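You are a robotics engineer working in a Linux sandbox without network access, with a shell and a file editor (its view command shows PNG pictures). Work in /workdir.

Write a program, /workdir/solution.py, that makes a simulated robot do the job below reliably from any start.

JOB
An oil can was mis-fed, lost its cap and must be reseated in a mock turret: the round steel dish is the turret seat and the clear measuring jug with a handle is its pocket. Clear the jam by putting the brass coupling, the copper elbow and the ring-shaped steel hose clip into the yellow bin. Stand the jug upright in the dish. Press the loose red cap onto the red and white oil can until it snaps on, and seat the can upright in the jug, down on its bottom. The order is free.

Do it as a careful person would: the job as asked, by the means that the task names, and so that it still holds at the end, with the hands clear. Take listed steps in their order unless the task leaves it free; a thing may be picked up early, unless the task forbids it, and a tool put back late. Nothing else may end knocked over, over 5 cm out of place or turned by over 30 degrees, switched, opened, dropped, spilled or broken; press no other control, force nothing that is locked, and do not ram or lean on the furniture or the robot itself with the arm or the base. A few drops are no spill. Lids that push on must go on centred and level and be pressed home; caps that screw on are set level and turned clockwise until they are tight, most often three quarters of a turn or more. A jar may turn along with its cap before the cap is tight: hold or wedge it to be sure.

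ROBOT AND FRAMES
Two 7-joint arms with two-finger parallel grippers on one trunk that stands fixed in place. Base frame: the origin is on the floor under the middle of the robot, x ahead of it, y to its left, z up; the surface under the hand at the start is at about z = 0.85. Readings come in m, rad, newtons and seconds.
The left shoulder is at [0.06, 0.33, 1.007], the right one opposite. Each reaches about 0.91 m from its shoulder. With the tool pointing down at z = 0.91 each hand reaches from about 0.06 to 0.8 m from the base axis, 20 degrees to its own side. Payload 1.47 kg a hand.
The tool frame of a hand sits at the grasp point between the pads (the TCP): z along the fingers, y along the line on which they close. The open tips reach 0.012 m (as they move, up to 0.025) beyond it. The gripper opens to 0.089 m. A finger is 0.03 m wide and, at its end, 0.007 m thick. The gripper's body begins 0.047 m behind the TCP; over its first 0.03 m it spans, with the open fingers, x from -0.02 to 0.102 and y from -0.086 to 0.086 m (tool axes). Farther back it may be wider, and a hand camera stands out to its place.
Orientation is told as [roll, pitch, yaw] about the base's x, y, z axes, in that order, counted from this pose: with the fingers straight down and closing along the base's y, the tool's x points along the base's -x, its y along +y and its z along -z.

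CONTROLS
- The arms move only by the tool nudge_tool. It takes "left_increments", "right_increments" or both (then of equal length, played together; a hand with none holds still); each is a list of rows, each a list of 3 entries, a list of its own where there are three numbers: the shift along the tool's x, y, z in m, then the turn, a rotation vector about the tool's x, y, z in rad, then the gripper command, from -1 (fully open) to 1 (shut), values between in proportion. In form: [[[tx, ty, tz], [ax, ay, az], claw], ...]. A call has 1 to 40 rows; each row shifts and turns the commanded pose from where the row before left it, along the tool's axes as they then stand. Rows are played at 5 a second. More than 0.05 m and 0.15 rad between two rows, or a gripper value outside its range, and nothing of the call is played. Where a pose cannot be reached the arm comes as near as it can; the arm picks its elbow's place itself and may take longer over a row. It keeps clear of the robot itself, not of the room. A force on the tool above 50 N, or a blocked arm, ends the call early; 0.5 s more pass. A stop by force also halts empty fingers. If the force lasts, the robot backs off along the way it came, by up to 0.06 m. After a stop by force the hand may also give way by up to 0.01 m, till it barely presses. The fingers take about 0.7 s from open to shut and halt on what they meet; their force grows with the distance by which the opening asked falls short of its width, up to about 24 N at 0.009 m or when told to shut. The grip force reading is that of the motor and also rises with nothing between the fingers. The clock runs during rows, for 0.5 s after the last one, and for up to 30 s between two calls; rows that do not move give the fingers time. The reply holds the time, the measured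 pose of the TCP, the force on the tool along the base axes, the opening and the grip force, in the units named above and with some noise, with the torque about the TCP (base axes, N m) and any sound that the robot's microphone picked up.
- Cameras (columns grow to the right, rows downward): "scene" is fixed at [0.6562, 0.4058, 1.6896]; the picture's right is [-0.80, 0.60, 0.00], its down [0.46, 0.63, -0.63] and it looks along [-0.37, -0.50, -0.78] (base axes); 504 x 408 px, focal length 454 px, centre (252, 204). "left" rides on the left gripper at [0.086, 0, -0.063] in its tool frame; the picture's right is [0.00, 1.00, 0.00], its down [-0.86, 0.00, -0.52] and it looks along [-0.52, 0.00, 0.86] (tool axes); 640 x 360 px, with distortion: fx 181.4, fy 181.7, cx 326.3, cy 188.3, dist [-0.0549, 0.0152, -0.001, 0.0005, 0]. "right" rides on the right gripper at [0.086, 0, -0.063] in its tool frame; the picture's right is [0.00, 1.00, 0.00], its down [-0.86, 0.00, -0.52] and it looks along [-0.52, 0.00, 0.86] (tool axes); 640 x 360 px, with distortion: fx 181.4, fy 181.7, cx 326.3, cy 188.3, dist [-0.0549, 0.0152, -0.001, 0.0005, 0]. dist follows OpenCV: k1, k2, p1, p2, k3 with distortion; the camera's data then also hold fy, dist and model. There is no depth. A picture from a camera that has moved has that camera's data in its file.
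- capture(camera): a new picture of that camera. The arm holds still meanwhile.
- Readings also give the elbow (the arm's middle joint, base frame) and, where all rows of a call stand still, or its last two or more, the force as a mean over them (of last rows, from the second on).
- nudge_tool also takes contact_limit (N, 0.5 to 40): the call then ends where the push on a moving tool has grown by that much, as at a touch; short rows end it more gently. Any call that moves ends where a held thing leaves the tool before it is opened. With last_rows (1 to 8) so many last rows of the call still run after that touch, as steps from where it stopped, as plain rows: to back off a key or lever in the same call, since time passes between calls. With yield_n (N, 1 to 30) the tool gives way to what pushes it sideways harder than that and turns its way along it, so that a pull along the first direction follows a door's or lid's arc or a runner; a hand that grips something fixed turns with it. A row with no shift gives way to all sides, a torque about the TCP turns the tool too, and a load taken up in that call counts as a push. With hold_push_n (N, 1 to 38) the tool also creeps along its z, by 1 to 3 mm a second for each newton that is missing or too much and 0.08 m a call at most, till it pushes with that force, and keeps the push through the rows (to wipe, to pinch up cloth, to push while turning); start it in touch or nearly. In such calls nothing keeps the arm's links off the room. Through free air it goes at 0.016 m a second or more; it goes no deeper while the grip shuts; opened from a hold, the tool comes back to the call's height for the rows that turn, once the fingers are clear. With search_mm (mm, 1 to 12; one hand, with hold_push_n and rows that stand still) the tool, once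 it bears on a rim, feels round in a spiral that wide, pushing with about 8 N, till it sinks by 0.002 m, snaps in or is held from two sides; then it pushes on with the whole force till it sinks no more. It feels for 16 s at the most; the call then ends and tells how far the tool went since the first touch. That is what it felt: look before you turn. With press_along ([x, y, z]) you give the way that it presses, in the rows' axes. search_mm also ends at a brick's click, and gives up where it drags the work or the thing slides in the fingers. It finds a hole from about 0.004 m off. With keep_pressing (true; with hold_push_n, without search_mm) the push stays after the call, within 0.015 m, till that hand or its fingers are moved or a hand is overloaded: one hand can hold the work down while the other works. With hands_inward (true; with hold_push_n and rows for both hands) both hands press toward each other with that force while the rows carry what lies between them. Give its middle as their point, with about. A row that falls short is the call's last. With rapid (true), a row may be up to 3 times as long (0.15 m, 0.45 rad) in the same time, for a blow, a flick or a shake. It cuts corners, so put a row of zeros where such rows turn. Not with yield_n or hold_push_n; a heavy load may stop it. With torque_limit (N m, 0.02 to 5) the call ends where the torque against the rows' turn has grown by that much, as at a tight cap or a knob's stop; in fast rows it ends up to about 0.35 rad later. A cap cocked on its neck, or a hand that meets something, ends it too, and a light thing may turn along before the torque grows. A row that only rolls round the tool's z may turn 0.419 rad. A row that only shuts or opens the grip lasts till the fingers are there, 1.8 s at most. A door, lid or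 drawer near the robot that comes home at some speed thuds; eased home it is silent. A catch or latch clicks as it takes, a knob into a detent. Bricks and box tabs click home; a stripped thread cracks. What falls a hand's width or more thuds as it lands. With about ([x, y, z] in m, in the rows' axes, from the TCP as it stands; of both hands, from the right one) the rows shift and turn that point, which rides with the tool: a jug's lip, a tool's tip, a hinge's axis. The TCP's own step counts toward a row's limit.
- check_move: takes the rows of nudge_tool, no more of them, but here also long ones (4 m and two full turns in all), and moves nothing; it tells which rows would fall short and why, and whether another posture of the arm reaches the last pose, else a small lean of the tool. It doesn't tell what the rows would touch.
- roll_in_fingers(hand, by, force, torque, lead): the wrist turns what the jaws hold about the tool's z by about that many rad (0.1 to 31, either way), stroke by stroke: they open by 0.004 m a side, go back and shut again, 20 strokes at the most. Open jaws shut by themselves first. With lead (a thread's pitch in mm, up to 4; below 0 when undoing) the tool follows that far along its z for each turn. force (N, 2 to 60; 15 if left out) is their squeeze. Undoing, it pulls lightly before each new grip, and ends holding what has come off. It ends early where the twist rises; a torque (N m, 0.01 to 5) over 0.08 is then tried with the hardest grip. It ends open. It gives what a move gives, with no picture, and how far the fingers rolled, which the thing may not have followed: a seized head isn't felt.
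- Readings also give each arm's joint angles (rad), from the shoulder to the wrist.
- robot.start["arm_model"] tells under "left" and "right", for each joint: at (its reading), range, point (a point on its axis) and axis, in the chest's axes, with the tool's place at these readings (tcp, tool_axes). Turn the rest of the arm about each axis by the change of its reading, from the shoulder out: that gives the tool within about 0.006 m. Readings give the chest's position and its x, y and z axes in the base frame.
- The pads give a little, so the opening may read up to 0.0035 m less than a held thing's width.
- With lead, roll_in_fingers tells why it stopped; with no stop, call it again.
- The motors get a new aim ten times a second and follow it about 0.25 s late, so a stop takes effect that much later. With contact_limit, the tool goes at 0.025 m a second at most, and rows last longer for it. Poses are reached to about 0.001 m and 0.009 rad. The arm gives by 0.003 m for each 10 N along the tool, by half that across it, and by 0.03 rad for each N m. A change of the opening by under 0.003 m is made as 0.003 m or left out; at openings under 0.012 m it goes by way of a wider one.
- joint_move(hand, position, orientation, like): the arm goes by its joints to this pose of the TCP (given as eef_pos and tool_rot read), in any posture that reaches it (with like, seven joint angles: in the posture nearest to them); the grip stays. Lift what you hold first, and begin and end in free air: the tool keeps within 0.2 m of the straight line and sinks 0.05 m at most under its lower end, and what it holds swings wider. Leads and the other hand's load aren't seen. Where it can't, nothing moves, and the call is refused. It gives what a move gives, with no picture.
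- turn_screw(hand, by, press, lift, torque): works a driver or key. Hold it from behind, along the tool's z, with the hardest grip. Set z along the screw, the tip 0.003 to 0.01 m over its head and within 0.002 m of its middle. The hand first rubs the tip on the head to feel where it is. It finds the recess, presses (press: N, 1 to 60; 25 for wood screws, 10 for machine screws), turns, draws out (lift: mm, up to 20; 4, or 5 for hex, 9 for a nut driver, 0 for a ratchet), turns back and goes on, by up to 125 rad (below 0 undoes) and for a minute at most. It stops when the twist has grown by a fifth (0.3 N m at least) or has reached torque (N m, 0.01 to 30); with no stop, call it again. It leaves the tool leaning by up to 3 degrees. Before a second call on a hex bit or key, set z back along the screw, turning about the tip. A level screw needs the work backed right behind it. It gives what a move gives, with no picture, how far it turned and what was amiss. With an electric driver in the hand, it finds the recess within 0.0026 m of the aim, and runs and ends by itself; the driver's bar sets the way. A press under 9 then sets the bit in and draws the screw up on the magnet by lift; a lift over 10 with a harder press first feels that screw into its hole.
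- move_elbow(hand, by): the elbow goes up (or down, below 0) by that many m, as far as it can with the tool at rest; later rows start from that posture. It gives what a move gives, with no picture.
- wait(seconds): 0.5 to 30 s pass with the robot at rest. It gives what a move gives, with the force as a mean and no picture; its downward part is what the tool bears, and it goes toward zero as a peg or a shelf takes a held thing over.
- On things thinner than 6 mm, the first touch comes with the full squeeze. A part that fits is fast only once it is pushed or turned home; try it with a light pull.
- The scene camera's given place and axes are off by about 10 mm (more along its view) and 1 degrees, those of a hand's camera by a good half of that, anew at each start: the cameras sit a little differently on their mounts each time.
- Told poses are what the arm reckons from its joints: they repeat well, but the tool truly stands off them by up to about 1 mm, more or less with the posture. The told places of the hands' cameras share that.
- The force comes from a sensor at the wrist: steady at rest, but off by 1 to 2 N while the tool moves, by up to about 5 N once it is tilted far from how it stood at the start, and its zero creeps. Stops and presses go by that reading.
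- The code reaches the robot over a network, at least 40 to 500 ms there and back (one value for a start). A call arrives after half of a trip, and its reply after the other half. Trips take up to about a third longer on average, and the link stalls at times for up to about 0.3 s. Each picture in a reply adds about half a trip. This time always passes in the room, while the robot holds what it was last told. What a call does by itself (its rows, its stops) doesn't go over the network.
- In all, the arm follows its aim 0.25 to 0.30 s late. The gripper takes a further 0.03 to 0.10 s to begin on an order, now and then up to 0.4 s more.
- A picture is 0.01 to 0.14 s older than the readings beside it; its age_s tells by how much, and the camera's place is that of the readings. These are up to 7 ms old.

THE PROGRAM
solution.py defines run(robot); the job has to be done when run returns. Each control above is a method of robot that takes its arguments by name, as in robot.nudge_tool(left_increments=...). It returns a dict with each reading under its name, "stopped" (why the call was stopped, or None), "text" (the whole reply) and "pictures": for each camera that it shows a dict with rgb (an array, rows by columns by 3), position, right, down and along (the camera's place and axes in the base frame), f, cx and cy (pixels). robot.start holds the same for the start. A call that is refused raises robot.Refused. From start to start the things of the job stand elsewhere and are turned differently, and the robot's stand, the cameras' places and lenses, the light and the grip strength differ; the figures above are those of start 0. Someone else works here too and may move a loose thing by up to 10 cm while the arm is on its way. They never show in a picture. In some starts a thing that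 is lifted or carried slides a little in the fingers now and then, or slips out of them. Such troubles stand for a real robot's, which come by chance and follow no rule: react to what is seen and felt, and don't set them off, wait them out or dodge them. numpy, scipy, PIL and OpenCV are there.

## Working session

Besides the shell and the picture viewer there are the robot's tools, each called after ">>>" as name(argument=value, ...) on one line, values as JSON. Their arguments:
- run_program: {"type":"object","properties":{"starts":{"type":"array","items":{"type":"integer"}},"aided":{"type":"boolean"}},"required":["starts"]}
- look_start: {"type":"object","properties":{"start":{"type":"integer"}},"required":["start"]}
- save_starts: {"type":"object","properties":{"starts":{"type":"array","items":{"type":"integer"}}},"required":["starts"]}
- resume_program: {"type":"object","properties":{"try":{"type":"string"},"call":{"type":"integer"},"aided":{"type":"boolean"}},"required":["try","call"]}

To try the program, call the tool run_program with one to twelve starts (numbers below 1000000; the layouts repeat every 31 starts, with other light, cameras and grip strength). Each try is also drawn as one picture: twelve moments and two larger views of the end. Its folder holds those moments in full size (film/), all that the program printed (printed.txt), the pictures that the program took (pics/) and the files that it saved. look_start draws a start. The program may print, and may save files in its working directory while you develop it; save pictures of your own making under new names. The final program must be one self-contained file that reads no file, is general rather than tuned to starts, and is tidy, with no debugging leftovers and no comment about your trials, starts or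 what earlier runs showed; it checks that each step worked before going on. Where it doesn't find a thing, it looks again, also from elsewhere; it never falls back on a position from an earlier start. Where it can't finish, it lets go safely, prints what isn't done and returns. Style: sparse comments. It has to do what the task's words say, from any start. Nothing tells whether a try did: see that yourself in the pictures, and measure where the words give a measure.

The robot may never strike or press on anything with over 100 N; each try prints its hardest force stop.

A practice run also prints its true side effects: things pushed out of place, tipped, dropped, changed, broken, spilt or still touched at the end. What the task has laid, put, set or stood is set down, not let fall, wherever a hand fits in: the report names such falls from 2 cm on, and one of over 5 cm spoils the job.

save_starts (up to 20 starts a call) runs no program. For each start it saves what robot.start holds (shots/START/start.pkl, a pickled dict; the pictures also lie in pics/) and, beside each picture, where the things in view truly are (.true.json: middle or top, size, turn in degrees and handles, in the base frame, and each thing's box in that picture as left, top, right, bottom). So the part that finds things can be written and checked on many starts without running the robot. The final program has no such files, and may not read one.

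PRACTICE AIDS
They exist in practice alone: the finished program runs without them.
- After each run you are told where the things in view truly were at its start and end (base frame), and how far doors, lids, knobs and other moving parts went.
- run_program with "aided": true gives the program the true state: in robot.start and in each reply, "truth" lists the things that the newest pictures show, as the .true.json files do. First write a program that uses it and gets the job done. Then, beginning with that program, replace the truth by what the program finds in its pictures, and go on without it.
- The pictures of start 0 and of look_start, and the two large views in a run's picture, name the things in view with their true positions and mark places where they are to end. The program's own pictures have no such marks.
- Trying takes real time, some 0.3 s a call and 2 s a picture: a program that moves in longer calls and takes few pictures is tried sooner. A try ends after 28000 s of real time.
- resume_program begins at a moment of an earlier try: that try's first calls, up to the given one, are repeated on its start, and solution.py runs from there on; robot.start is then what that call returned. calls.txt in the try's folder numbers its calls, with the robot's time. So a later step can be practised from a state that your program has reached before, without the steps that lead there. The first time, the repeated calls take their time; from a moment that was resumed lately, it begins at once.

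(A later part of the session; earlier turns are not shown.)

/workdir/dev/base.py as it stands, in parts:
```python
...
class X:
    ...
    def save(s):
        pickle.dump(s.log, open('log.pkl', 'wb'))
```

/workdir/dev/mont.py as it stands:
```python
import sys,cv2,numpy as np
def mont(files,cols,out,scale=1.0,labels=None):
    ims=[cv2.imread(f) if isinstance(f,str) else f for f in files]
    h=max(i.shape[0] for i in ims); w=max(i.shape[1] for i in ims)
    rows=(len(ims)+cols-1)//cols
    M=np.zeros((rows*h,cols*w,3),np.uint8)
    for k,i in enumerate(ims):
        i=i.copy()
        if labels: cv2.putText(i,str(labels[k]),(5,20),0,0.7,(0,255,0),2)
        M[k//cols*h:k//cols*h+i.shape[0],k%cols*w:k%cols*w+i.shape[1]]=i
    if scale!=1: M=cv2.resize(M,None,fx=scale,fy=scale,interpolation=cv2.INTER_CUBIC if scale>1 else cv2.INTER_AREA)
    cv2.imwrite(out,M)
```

```bash
cd /workdir; grep -v "^left_\|^chest\|joints allow" runs/004_start5/printed.txt | sed 's/ q \[.*\] t / t /' | grep -v "^go right \[ 0.5  " | cut -c1-260 | head -90; python3 -c "
import sys,pickle; sys.path.insert(0,'dev')
from mont import mont
L=pickle.load(open('runs/004_start5/log.pkl','rb'))
print([l['tag'] for l in L])
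mont([l['pic']['rgb'][...,::-1] for l in L[:15]],3,'dev/m1.png',labels=[l['tag'] for l in L[:15]])
"
```

```text
go left [0.4  0.25 1.25] err [-0.4  0.6  0.5] 0.004 None [] F [0.7, -0.7, 0.3] w 0.0888 t 2.1 1.9
[[-1.14361426e-16  1.00000000e+00  1.90329375e-16]
 [ 5.15038075e-01  2.22044605e-16 -8.57167301e-01]
 [-8.57167301e-01  0.00000000e+00 -5.15038075e-01]]
go left [0.42  0.002 1.281] err [-0.5  5.6 -1.7] 0.047 None [] F [-0.4, 0.2, 0.5] w 0.0888 t 6.5 3.6
go right [ 0.42 -0.19  1.15] err [ 0.6 -1.  -0.6] 0.006 None [] F [0.3, -0.3, 0.0] w 0.0888 t 8.4 2.1
grip -1 0.0888 0.0 [0.0, -0.1, -0.1] None
grip 0 0.0439 0.0 [0.0, -0.1, -0.1] None
grip 1 0.0 21.1 [0.1, 0.0, -0.1] None
go right [ 0.42 -0.19  1.15] err [-0.4  0.4 -0.5] 0.004 None [] F [0.1, 0.0, -0.1] w 0.0 t 22.0 3.9
grip -1 0.0888 0.0 [0.0, 0.0, -0.2] None
grip 0 0.0444 0.0 [0.1, -0.1, 0.0] None
grip 1 0.0 19.5 [0.2, 0.0, -0.1] None
go left [0.3  0.4  1.25] err [ 16.5 -56.4   3.6] 0.142 None [] F [-0.1, 0.0, 0.2] w 0.0888 t 34.4 4.0
grip 1 0.0 19.0 [0.0, -0.1, -0.2] None
TOUCH 1 0.0 [0.5, -0.25, 0.8739] [0.0, 0.1, 0.0] time: 43.5
grip 0.6 0.018 0.2 [0.0, 0.0, -0.1] None
TOUCH 0.6 0.018 [0.5004, -0.2499, 0.8746] [-0.2, 0.0, 0.6] 
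grip 0.2 0.036 0.0 [0.1, 0.1, -0.2] None
TOUCH 0.2 0.036 [0.5006, -0.25, 0.8741] [0.0, 0.0, 0.2] 
grip -0.2 0.0528 0.0 [0.0, -0.1, -0.3] None
TOUCH -0.2 0.0528 [0.5006, -0.2502, 0.8719] [0.0, 0.2, 0.5] 
grip -0.6 0.0708 0.1 [0.1, 0.2, -0.2] None
TOUCH -0.6 0.0708 [0.5001, -0.2493, 0.8679] [0.1, 0.0, 0.5] 
grip -1 0.0888 0.1 [0.0, -0.1, -0.3] None
TOUCH -1 0.0888 [0.5, -0.2508, 0.8619] [-0.2, -0.3, 0.7] 
go right [ 0.36 -0.1   1.1 ] err [-0.2 -0.4  0. ] 0.005 None [] F [0.2, 0.0, -0.2] w 0.0888 t 91.5 2.7
go right [ 0.36 -0.1   0.92] err [-0.5 -0.9 -0.2] 0.005 None [] F [0.1, 0.2, 0.1] w 0.0888 t 93.4 2.0
go right [ 0.36  -0.1    0.884] err [0.3 0.8 0. ] 0.004 None [] F [0.3, 0.1, 0.2] w 0.0888 t 95.1 1.5
grip 1 0.0655 25.8 [0.1, 0.1, 0.3] None
go right [ 0.36 -0.1   1.08] err [0.7 0.9 0.1] 0.005 None [] F [0.1, 0.2, -0.4] w 0.0655 t 100.2 2.5
[0.1, -0.1, -0.2]
go right [ 0.49 -0.09  1.08] err [ 0.7 -0.4 -0.5] 0.005 None [] F [0.0, 0.0, -0.7] w 0.0655 t 103.8 2.2
go right [ 0.49  -0.09   1.055] err [-0.6  0.   1.2] 0.006 None [] F [0.4, -0.1, 0.2] w 0.0655 t 106.0 2.3
go right [ 0.49 -0.09  0.99] err [-0.1  0.3 25.5] 0.003 stopped in row 23 (right hand): the force on the tool changed by as much as was asked; the commanded pose now lies on the row's line, as far along as the tool got [] F [0.3, -0.1, 0.8] w 0.0655 t 112.3 6.
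time: 112.3
right_eef_pos: [0.4899, -0.0897, 1.0155]
right_tool_rot: [0.002, 0.002, -0.298]
right_force: [0.3, -0.1, 0.8]
right_moment: [0.0, 0.01, 0.0]
right_width: 0.0655
right_gripper_force: 26.1
right_joint angles: [1.091, 0.061, -0.599, 1.841, 0.038, 1.25, -2.361]
right_elbow: [0.114, -0.289, 1.2968]
stopped in row 23 (right hand): the force on the tool changed by as much as was asked; the commanded pose now lies on the row's line, as far along as the tool got
[0.4897, -0.0896, 1.0153] [0.1, -1.0, 4.5] [-0.08, 0.0, -0.01] 0.0655 {} None
[0.4899, -0.0895, 1.0153] [-0.5, -0.9, 5.3] [-0.03, 0.0, 0.0] 0.0655 {} None
[0.4899, -0.0894, 1.0153] [0.5, -1.3, 6.7] [-0.06, 0.01, 0.0] 0.0655 {} None
[0.4898, -0.0895, 1.0152] [0.6, -0.5, 9.2] [-0.05, 0.01, -0.01] 0.0655 {} None
[0.49, -0.0893, 1.0151] [-0.8, -2.0, 11.2] [-0.09, 0.05, 0.0] 0.0655 {} None
[0.4902, -0.0896, 1.014] [-0.5, -1.6, 12.8] [-0.14, 0.08, 0.01] 0.0655 {'heard': 'snap'} None
[0.4904, -0.0895, 1.0139] [-2.3, -2.9, 14.9] [-0.12, 0.1, 0.04] 0.0655 {} None
[0.4904, -0.0895, 1.0138] [-1.9, -1.9, 15.6] [-0.05, 0.11, 0.04] 0.0655 {} None
[0.4907, -0.0894, 1.0123] [-2.2, -2.0, 16.2] [-0.08, 0.05, 0.11] 0.0655 {} None
[0.4908, -0.0891, 1.0107] [-2.3, -1.9, 16.4] [-0.11, 0.06, 0.13] 0.0655 {} None
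[0.491, -0.0891, 1.0091] [-2.3, -2.1, 16.4] [-0.07, 0.07, 0.13] 0.0653 {} None
[0.4912, -0.0887, 1.008] [-1.6, -0.9, 16.4] [-0.05, 0.05, 0.12] 0.0653 {} None
[0.4912, -0.0885, 1.0067] [0.8, -0.2, 15.8] [-0.09, 0.07, 0.12] 0.0653 {} None
[0.4914, -0.0888, 1.0053] [-0.9, -0.5, 16.6] [-0.09, 0.02, 0.14] 0.0653 {} None
time: 128.8
right_eef_pos: [0.4914, -0.0888, 1.0053]
right_tool_rot: [0.011, -0.005, -0.293]
right_force: [-0.9, -0.5, 16.6]
right_moment: [-0.09, 0.02, 0.14]
right_width: 0.0653
right_gripper_force: 24.8
right_joint angles: [1.086, 0.063, -0.593, 1.871, 0.042, 1.208, -2.368]
right_elbow: [0.1151, -0.2891, 1.2971]
{'name': 'lid', 'centre': [0.49, -0.088, 1.003], 'size': [0.066, 0.066, 0.046], 'yaw': -3.0, 'tilt': 0, 'foot_top_z': [0.98, 1.026]} {'name': 'penetrating oil can', 'centre': [0.49, -0.088, 0.931], 'size': [0.066, 0.066, 0.162], 'yaw': 55.0, 'tilt': 0, 'foot_t
go right [ 0.491 -0.089  1.01 ] err [-0.4 -0.3 -5.1] 0.005 None [] F [2.8, 1.1, 8.5] w 0.0653 t 130.5 1.5
go right [ 0.491 -0.089  1.015] err [-1.6 -0.7 -7.1] 0.019 None [] F [0.2, 0.0, -3.1] w 0.0653 t 132.0 2.1
go right [ 0.491 -0.089  1.025] err [0.  0.5 1.5] 0.008 None [] F [0.1, 0.0, -3.3] w 0.0653 t 133.8 2.8
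go right [ 0.491 -0.089  1.055] err [-0.1  0.5  0.2] 0.005 None [] F [0.0, 0.0, -3.4] w 0.0653 t 135.9 3.6
{'name': 'lid', 'centre': [0.49, -0.088, 1.052], 'size': [0.066, 0.066, 0.046], 'yaw': -4.0, 'tilt': 1, 'foot_top_z': [1.029, 1.076]} {'name': 'penetrating oil can', 'centre': [0.491, -0.088, 0.98], 'size': [0.066, 0.066, 0.162], 'yaw': 55.0, 'tilt': 1, 'foot_
go right [ 0.491 -0.089  1.   ] err [-0.4 -0.5  5.6] 0.008 stopped in row 19 (right hand): the force on the tool changed by as much as was asked; the commanded pose now lies on the row's line, as far along as the tool got [] F [-0.1, 0.2, -2.3] w 0.0653 t 141.
grip -1 0.0888 0.1 [0.2, 0.1, 0.1] None
go right [ 0.491 -0.089  1.085] err [ 0.  -0.4 -0.1] 0.007 None [] F [0.1, 0.3, -0.3] w 0.0888 t 145.3 1.1
{'name': 'lid', 'centre': [0.491, -0.089, 1.003], 'size': [0.066, 0.066, 0.046], 'yaw': -3.0, 'tilt': 0, 'foot_top_z': [0.98, 1.026]} {'name': 'penetrating oil can', 'centre': [0.491, -0.089, 0.931], 'size': [0.066, 0.066, 0.162], 'yaw': 55.0, 'tilt': 0, 'foot
['grip 0.00 -1', 'own -1', 'grip 0.00 0', 'own 0', 'grip 0.00 1', 'own 1', 'grip -1.57 -1', 'grip -1.57 0', 'grip -1.57 1', 'cap held', 'cap over can', 'cap near can', 'cap on can', 'pressed', 'lifted', 'lifted', 'done']
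```

View /workdir/dev/m1.png

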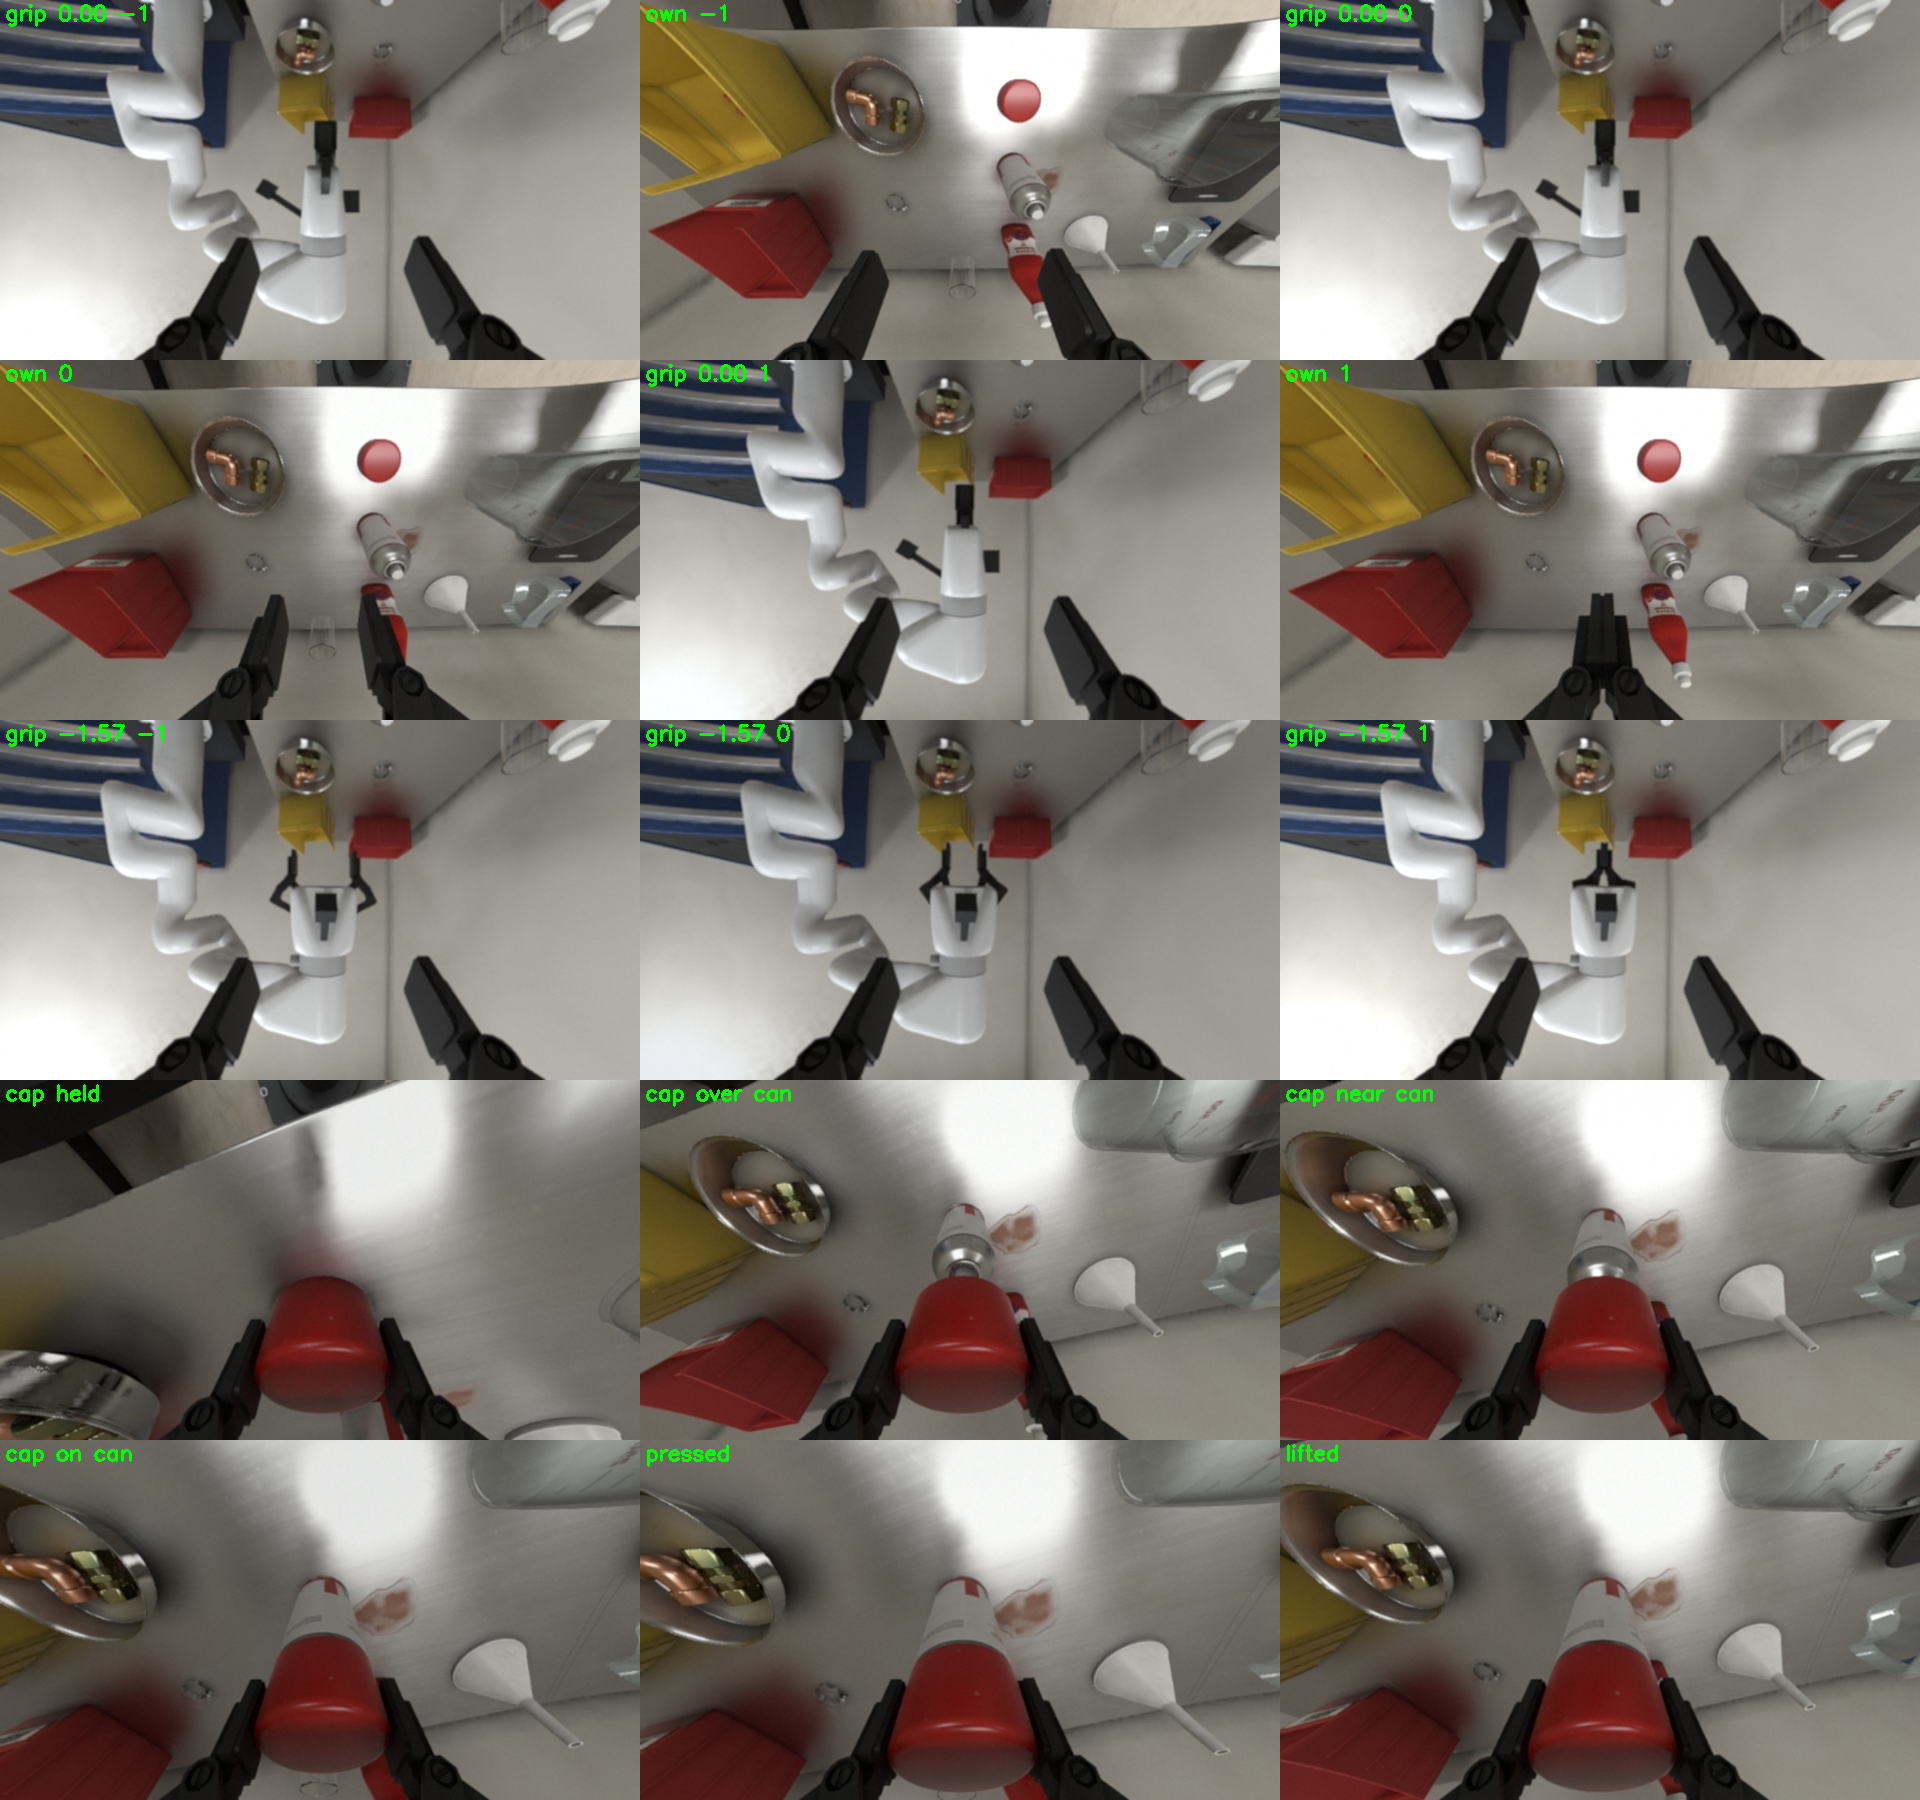

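```bash
cd /workdir; cat > dev/cam.py <<'E'
import numpy as np, cv2
from scipy.spatial.transform import Rotation as Rot
class Cam:
    def __init__(s, pic, corr=np.zeros(6)):
        s.rgb = pic['rgb']
        A = np.array([pic['right'], pic['down'], pic['along']], float).T
        u, _, vt = np.linalg.svd(A); s.A0 = u @ vt
        s.p0 = np.array(pic['position'], float)
        s.f = np.array([pic['f'], pic.get('fy', pic['f'])]); s.c = np.array([pic['cx'], pic['cy']])
        s.dist = np.array(pic.get('dist', np.zeros(5)), float)
        s.set(corr)
    def set(s, corr):
        s.p = s.p0 + s.A0 @ corr[:3]; s.A = s.A0 @ Rot.from_rotvec(corr[3:6]).as_matrix()
    def project(s, P):
        q = (np.asarray(P, float) - s.p) @ s.A
        z = np.maximum(q[..., 2], 1e-3)
        x, y = q[..., 0]/z, q[..., 1]/z
        r2 = np.minimum(x*x + y*y, 9.)
        k1, k2, p1, p2, _ = s.dist
        k = 1 + k1*r2 + k2*r2*r2
        return np.stack([x*k + 2*p1*x*y + p2*(r2 + 2*x*x), y*k + p1*(r2 + 2*y*y) + 2*p2*x*y], -1)*s.f + s.c
    def sample(s, P, img=None):
        uv = s.project(P).astype(np.float32)
        return cv2.remap(s.rgb if img is None else img, uv[..., 0], uv[..., 1], cv2.INTER_CUBIC)
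E
python3 -c "
import sys,pickle,cv2,numpy as np; sys.path.insert(0,'dev')
from mont import mont
from cam import Cam
L=pickle.load(open('runs/004_start5/log.pkl','rb'))
out=[]
for i in (0,6,7,8):
    c=Cam(L[i]['pic']); p=np.array(L[i]['r']['right_eef_pos'])
    xs=np.arange(-0.12,0.12,0.0005); zs=np.arange(0.36,-0.04,-0.0005)
    P=np.stack([p[0]+xs[None]+0*zs[:,None],p[1]+0*xs[None]+0*zs[:,None],p[2]+zs[:,None]+0*xs[None]],-1)
    im=c.sample(P)[...,::-1].copy()
    im=(255*(im/255.)**0.7).astype(np.uint8)
    for k in range(0,480,40): im[:,k]=(0,255,0) if k==240 else im[:,k]//2+np.array([100,0,0],np.uint8)
    for k in range(0,800,40): im[k]=(0,255,0) if k==720 else im[k]//2+np.array([100,0,0],np.uint8)
    out.append(im)
mont(out,4,'dev/m1.png')
"
```

```text
(no output)
```

View /workdir/dev/m1.png

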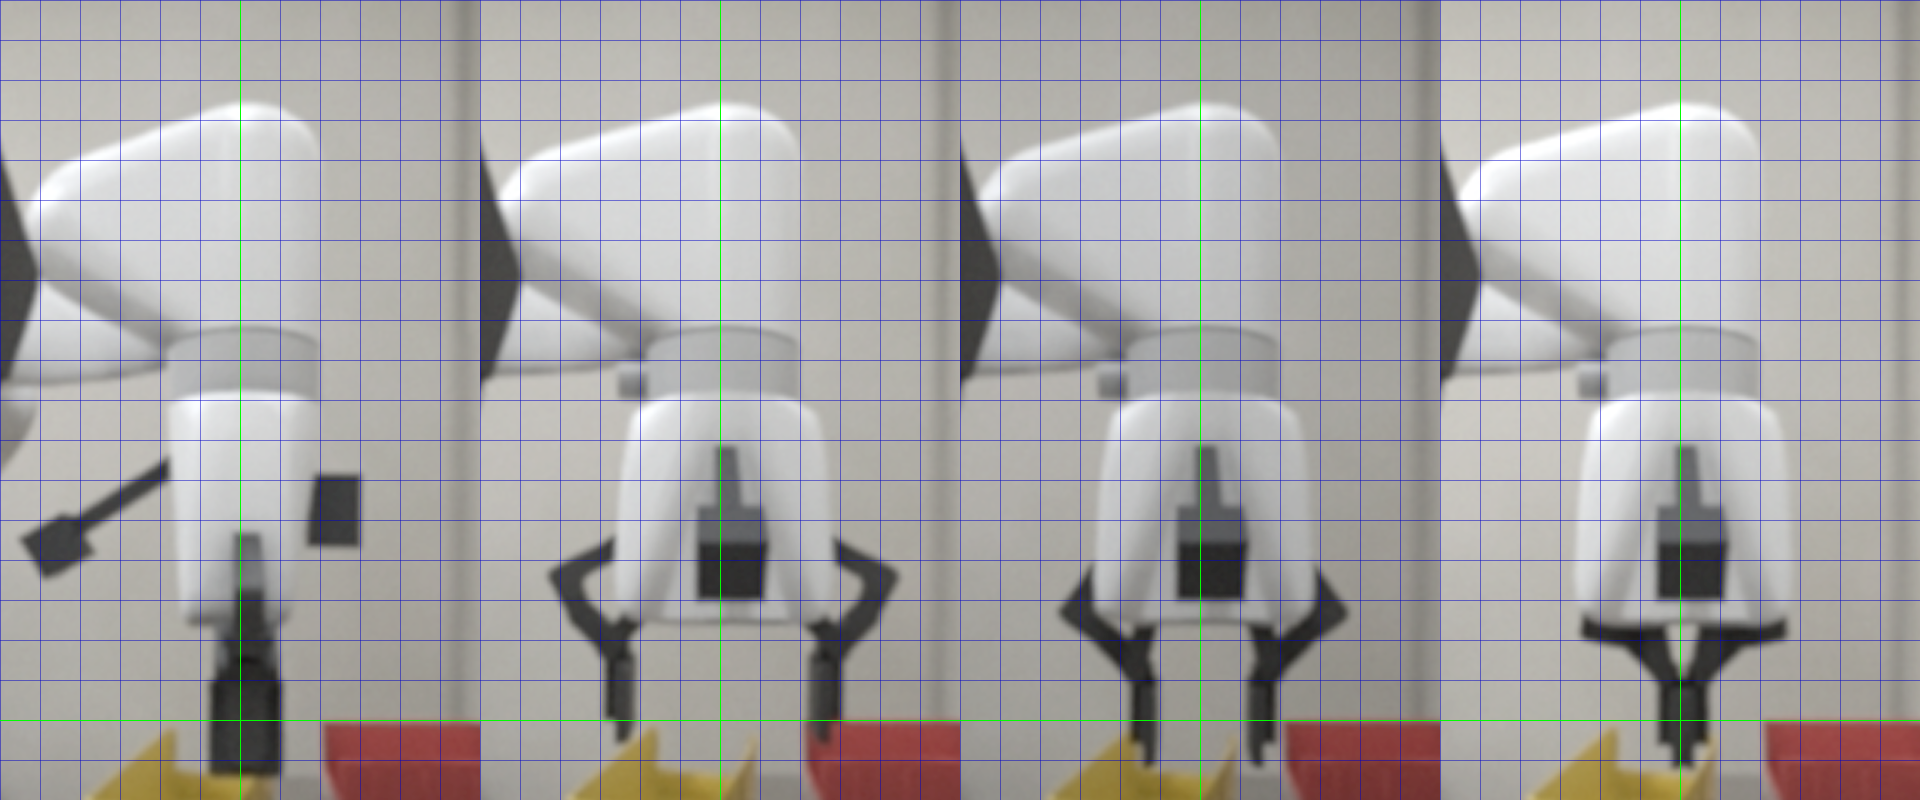

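```bash
cd /workdir; cat > dev/cal0.py <<'E'
import sys,pickle,cv2,numpy as np; sys.path.insert(0,'/workdir/dev')
from cam import Cam
from mont import mont
from scipy.optimize import least_squares
from scipy.ndimage import map_coordinates
L=pickle.load(open('/workdir/runs/003_start5/log.pkl','rb'))
def cap_pts(x,y,r=0.033,h=0.0455,f=0.004):
    a=np.linspace(0,2*np.pi,240,endpoint=False)
    prof=[(r,0),(r,h-f)]+[(r-f+f*np.cos(t),h-f+f*np.sin(t)) for t in np.linspace(0.2,np.pi/2,6)]
    return np.concatenate([np.stack([x+q*np.cos(a),y+q*np.sin(a),0.85+z+0*a],-1) for q,z in prof])
th=np.linspace(0,2*np.pi,48,endpoint=False); D=np.stack([np.cos(th),np.sin(th)],-1)
def measure(c,P):
    uv=c.project(P); k=(uv@D.T).argmax(0); e=uv[k]
    im=c.rgb.astype(np.float32); g=im[...,0]-im[...,1]
    s=np.arange(-6,6.01,0.25)
    q=e[:,None]+s[None,:,None]*D[:,None]
    v=map_coordinates(cv2.GaussianBlur(g,(0,0),0.7),[q[...,1],q[...,0]],order=1)
    d=-(v[:,4:]-v[:,:-4]); j=d.argmax(1)
    w=np.maximum(d-0.6*d.max(1,keepdims=True),0); off=(w*s[2:-2]).sum(1)/(w.sum(1)+1e-9)
    ok=(d.max(1)>8)&(e[:,0]>8)&(e[:,0]<632)&(e[:,1]>8)&(e[:,1]<352)
    return (e*D).sum(1)+off, ok
if __name__=='__main__':
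  idx=[0,6,7,8,9,10,11,13,15]
  cams=[Cam(L[i]['pic']) for i in idx]
  p=np.array([0,0,0,0,0,0,0.36,-0.1,0.033,0.0455,0.004,0])
  for it in range(6):
    for c in cams: c.set(p[:6])
    M=[measure(c,cap_pts(*p[6:11])) for c in cams]
    def res(p):
        o=[]
        P=cap_pts(*p[6:11])
        for c,(m,ok) in zip(cams,M):
            c.set(p[:6]); o.append(((c.project(P)@D.T).max(0)+p[11]-m)[ok])
        return np.concatenate(o+[[(p[8]-0.033)/0.0001,(p[9]-0.0455)/0.0003]])
    r=least_squares(res,p,loss='soft_l1',f_scale=0.3,x_scale=0.01); p=r.x
    print(np.round(p[:3]*1000,1),np.round(np.degrees(p[3:6]),2),np.round(p[6:],4),np.median(abs(r.fun)))
  np.save('/workdir/dev/corr5.npy',p[:6])
E
python3 dev/cal0.py
python3 -c "
import sys,pickle,cv2,numpy as np; sys.path.insert(0,'dev')
from mont import mont
from cam import Cam
L=pickle.load(open('runs/003_start5/log.pkl','rb')); corr=np.load('dev/corr5.npy')
def ortho(i,c0,yaw,z,hx,hy,res,grid):
    c=Cam(L[i]['pic'],corr); a=np.radians(yaw); ex=np.array([np.cos(a),np.sin(a),0]); ey=np.array([-np.sin(a),np.cos(a),0])
    xs=np.arange(-hx,hx,res); ys=np.arange(hy,-hy,-res)
    P=np.array([c0[0],c0[1],z])+xs[None,:,None]*ex+ys[:,None,None]*ey
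    im=c.sample(P)[...,::-1].copy(); im=(255*(im/255.)**0.75).astype(np.uint8)
    for v in np.arange(-1,1,grid):
        k=int(round((v+hx)/res)); 
        if 0<=k<im.shape[1]: im[::2,k]=(0,255,0) if abs(v)<1e-6 else (255,100,0)
        k=int(round((hy-v)/res))
        if 0<=k<im.shape[0]: im[k,::2]=(0,255,0) if abs(v)<1e-6 else (255,100,0)
    return im
mont([ortho(i,(0.374,-0.572),15,z,0.1,0.14,0.000333,0.02) for z in (0.975,0.853) for i in (16,17,18)],3,'dev/m1.png')
"
```

```text
[  2.6 -11.2  10.8] [-0.05  0.11  0.32] [ 0.3594 -0.0999  0.033   0.0455  0.016  -1.6229] 0.6358969994509494
[ 2.3 -7.3  7.2] [0.27 0.32 0.51] [ 0.3596 -0.0999  0.0324  0.0455  0.0047 -1.3333] 0.2644772869054606
[ 2.3 -7.1  7.1] [0.28 0.33 0.51] [ 0.3596 -0.0999  0.0325  0.0455  0.0045 -1.2588] 0.22337748728472206
[ 2.3 -7.1  7.1] [0.28 0.33 0.51] [ 0.3596 -0.0999  0.0325  0.0455  0.0045 -1.2588] 0.22114668922898773
[ 2.3 -7.1  7.1] [0.28 0.33 0.51] [ 0.3596 -0.0999  0.0325  0.0455  0.0045 -1.2588] 0.2212514868317612
[ 2.3 -7.1  7.1] [0.28 0.33 0.51] [ 0.3596 -0.0999  0.0325  0.0455  0.0045 -1.2588] 0.22125162751666494
```

View /workdir/dev/m1.png

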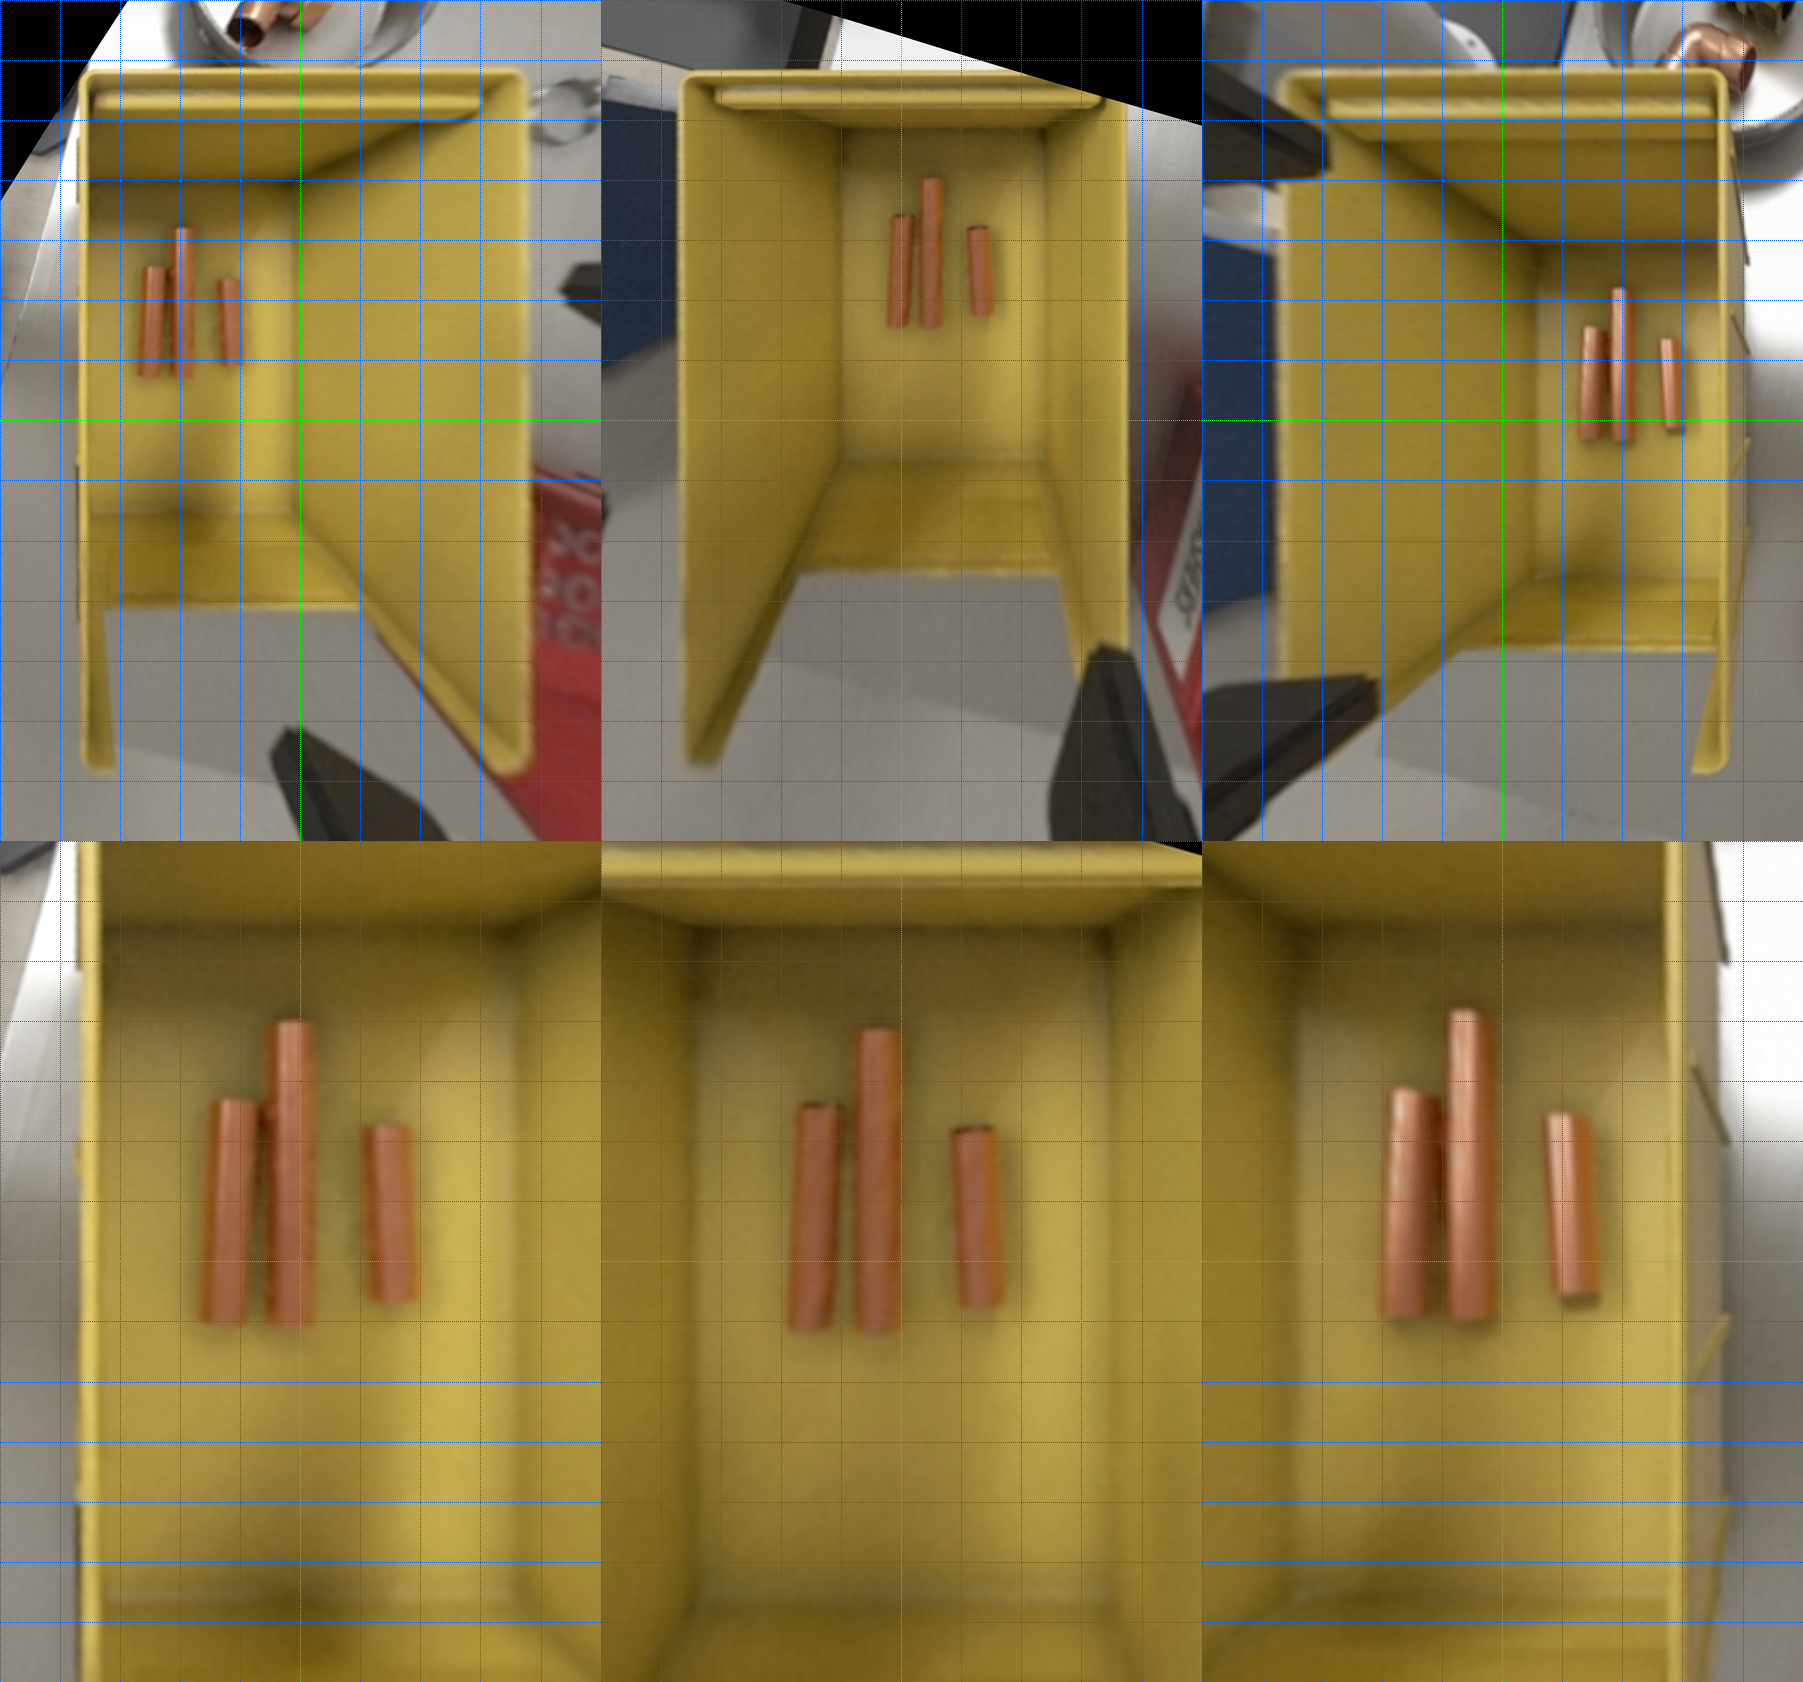

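```bash
cd /workdir; cat > dev/orth.py <<'E'
import sys,pickle,cv2,numpy as np; sys.path.insert(0,'/workdir/dev')
from mont import mont
from cam import Cam
def ortho(c,c0,yaw,z,hx,hy,res,grid,stretch=False,vertical=False):
    a=np.radians(yaw); ex=np.array([np.cos(a),np.sin(a),0]); ey=np.array([-np.sin(a),np.cos(a),0])
    if vertical: ey=np.array([0,0,1.])
    xs=np.arange(-hx,hx,res); ys=np.arange(hy,-hy,-res)
    P=np.array([c0[0],c0[1],z])+xs[None,:,None]*ex+ys[:,None,None]*ey
    im=c.sample(P)[...,::-1].copy(); im=(255*(im/255.)**0.75).astype(np.uint8)
    if stretch:
        lo,hi=np.percentile(im,[3,97]); im=np.clip((im-lo)/(hi-lo)*255,0,255).astype(np.uint8)
    for v in np.arange(-1,1,grid):
        k=int(round((v+hx)/res))
        if 0<=k<im.shape[1]: im[::3,k]=(0,255,0) if abs(v)<1e-6 else (255,100,0)
        k=int(round((hy-v)/res))
        if 0<=k<im.shape[0]: im[k,::3]=(0,255,0) if abs(v)<1e-6 else (255,100,0)
    return im
E
python3 -c "
import sys; sys.path.insert(0,'dev')
from orth import *
L=pickle.load(open('runs/003_start5/log.pkl','rb')); corr=np.load('dev/corr5.npy')
C=[Cam(l['pic'],corr) for l in L]
o=[ortho(C[i],(0.373,-0.329),166,z,0.08,0.08,0.0004,0.01) for i,z in ((1,0.892),(2,0.892),(2,0.864),(1,0.877),(2,0.877))]
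o+=[ortho(C[i],(0.58,-0.352),126,z,0.04,0.04,0.0002,0.01,True) for i,z in ((4,0.86),(5,0.86))]
o+=[ortho(C[i],(0.49,-0.09),0,z,0.04,0.04,0.0002,0.01) for i,z in ((10,0.98),(11,0.98),(12,0.98))]
o+=[ortho(C[i],(0.398,0.130),132,z,0.12,0.12,0.0006,0.02,True) for i,z in ((13,0.995),(14,0.995),(15,0.995),(13,0.853),(14,0.853))]
mont(o,5,'dev/m1.png')
"
```

```text
(no output)
```

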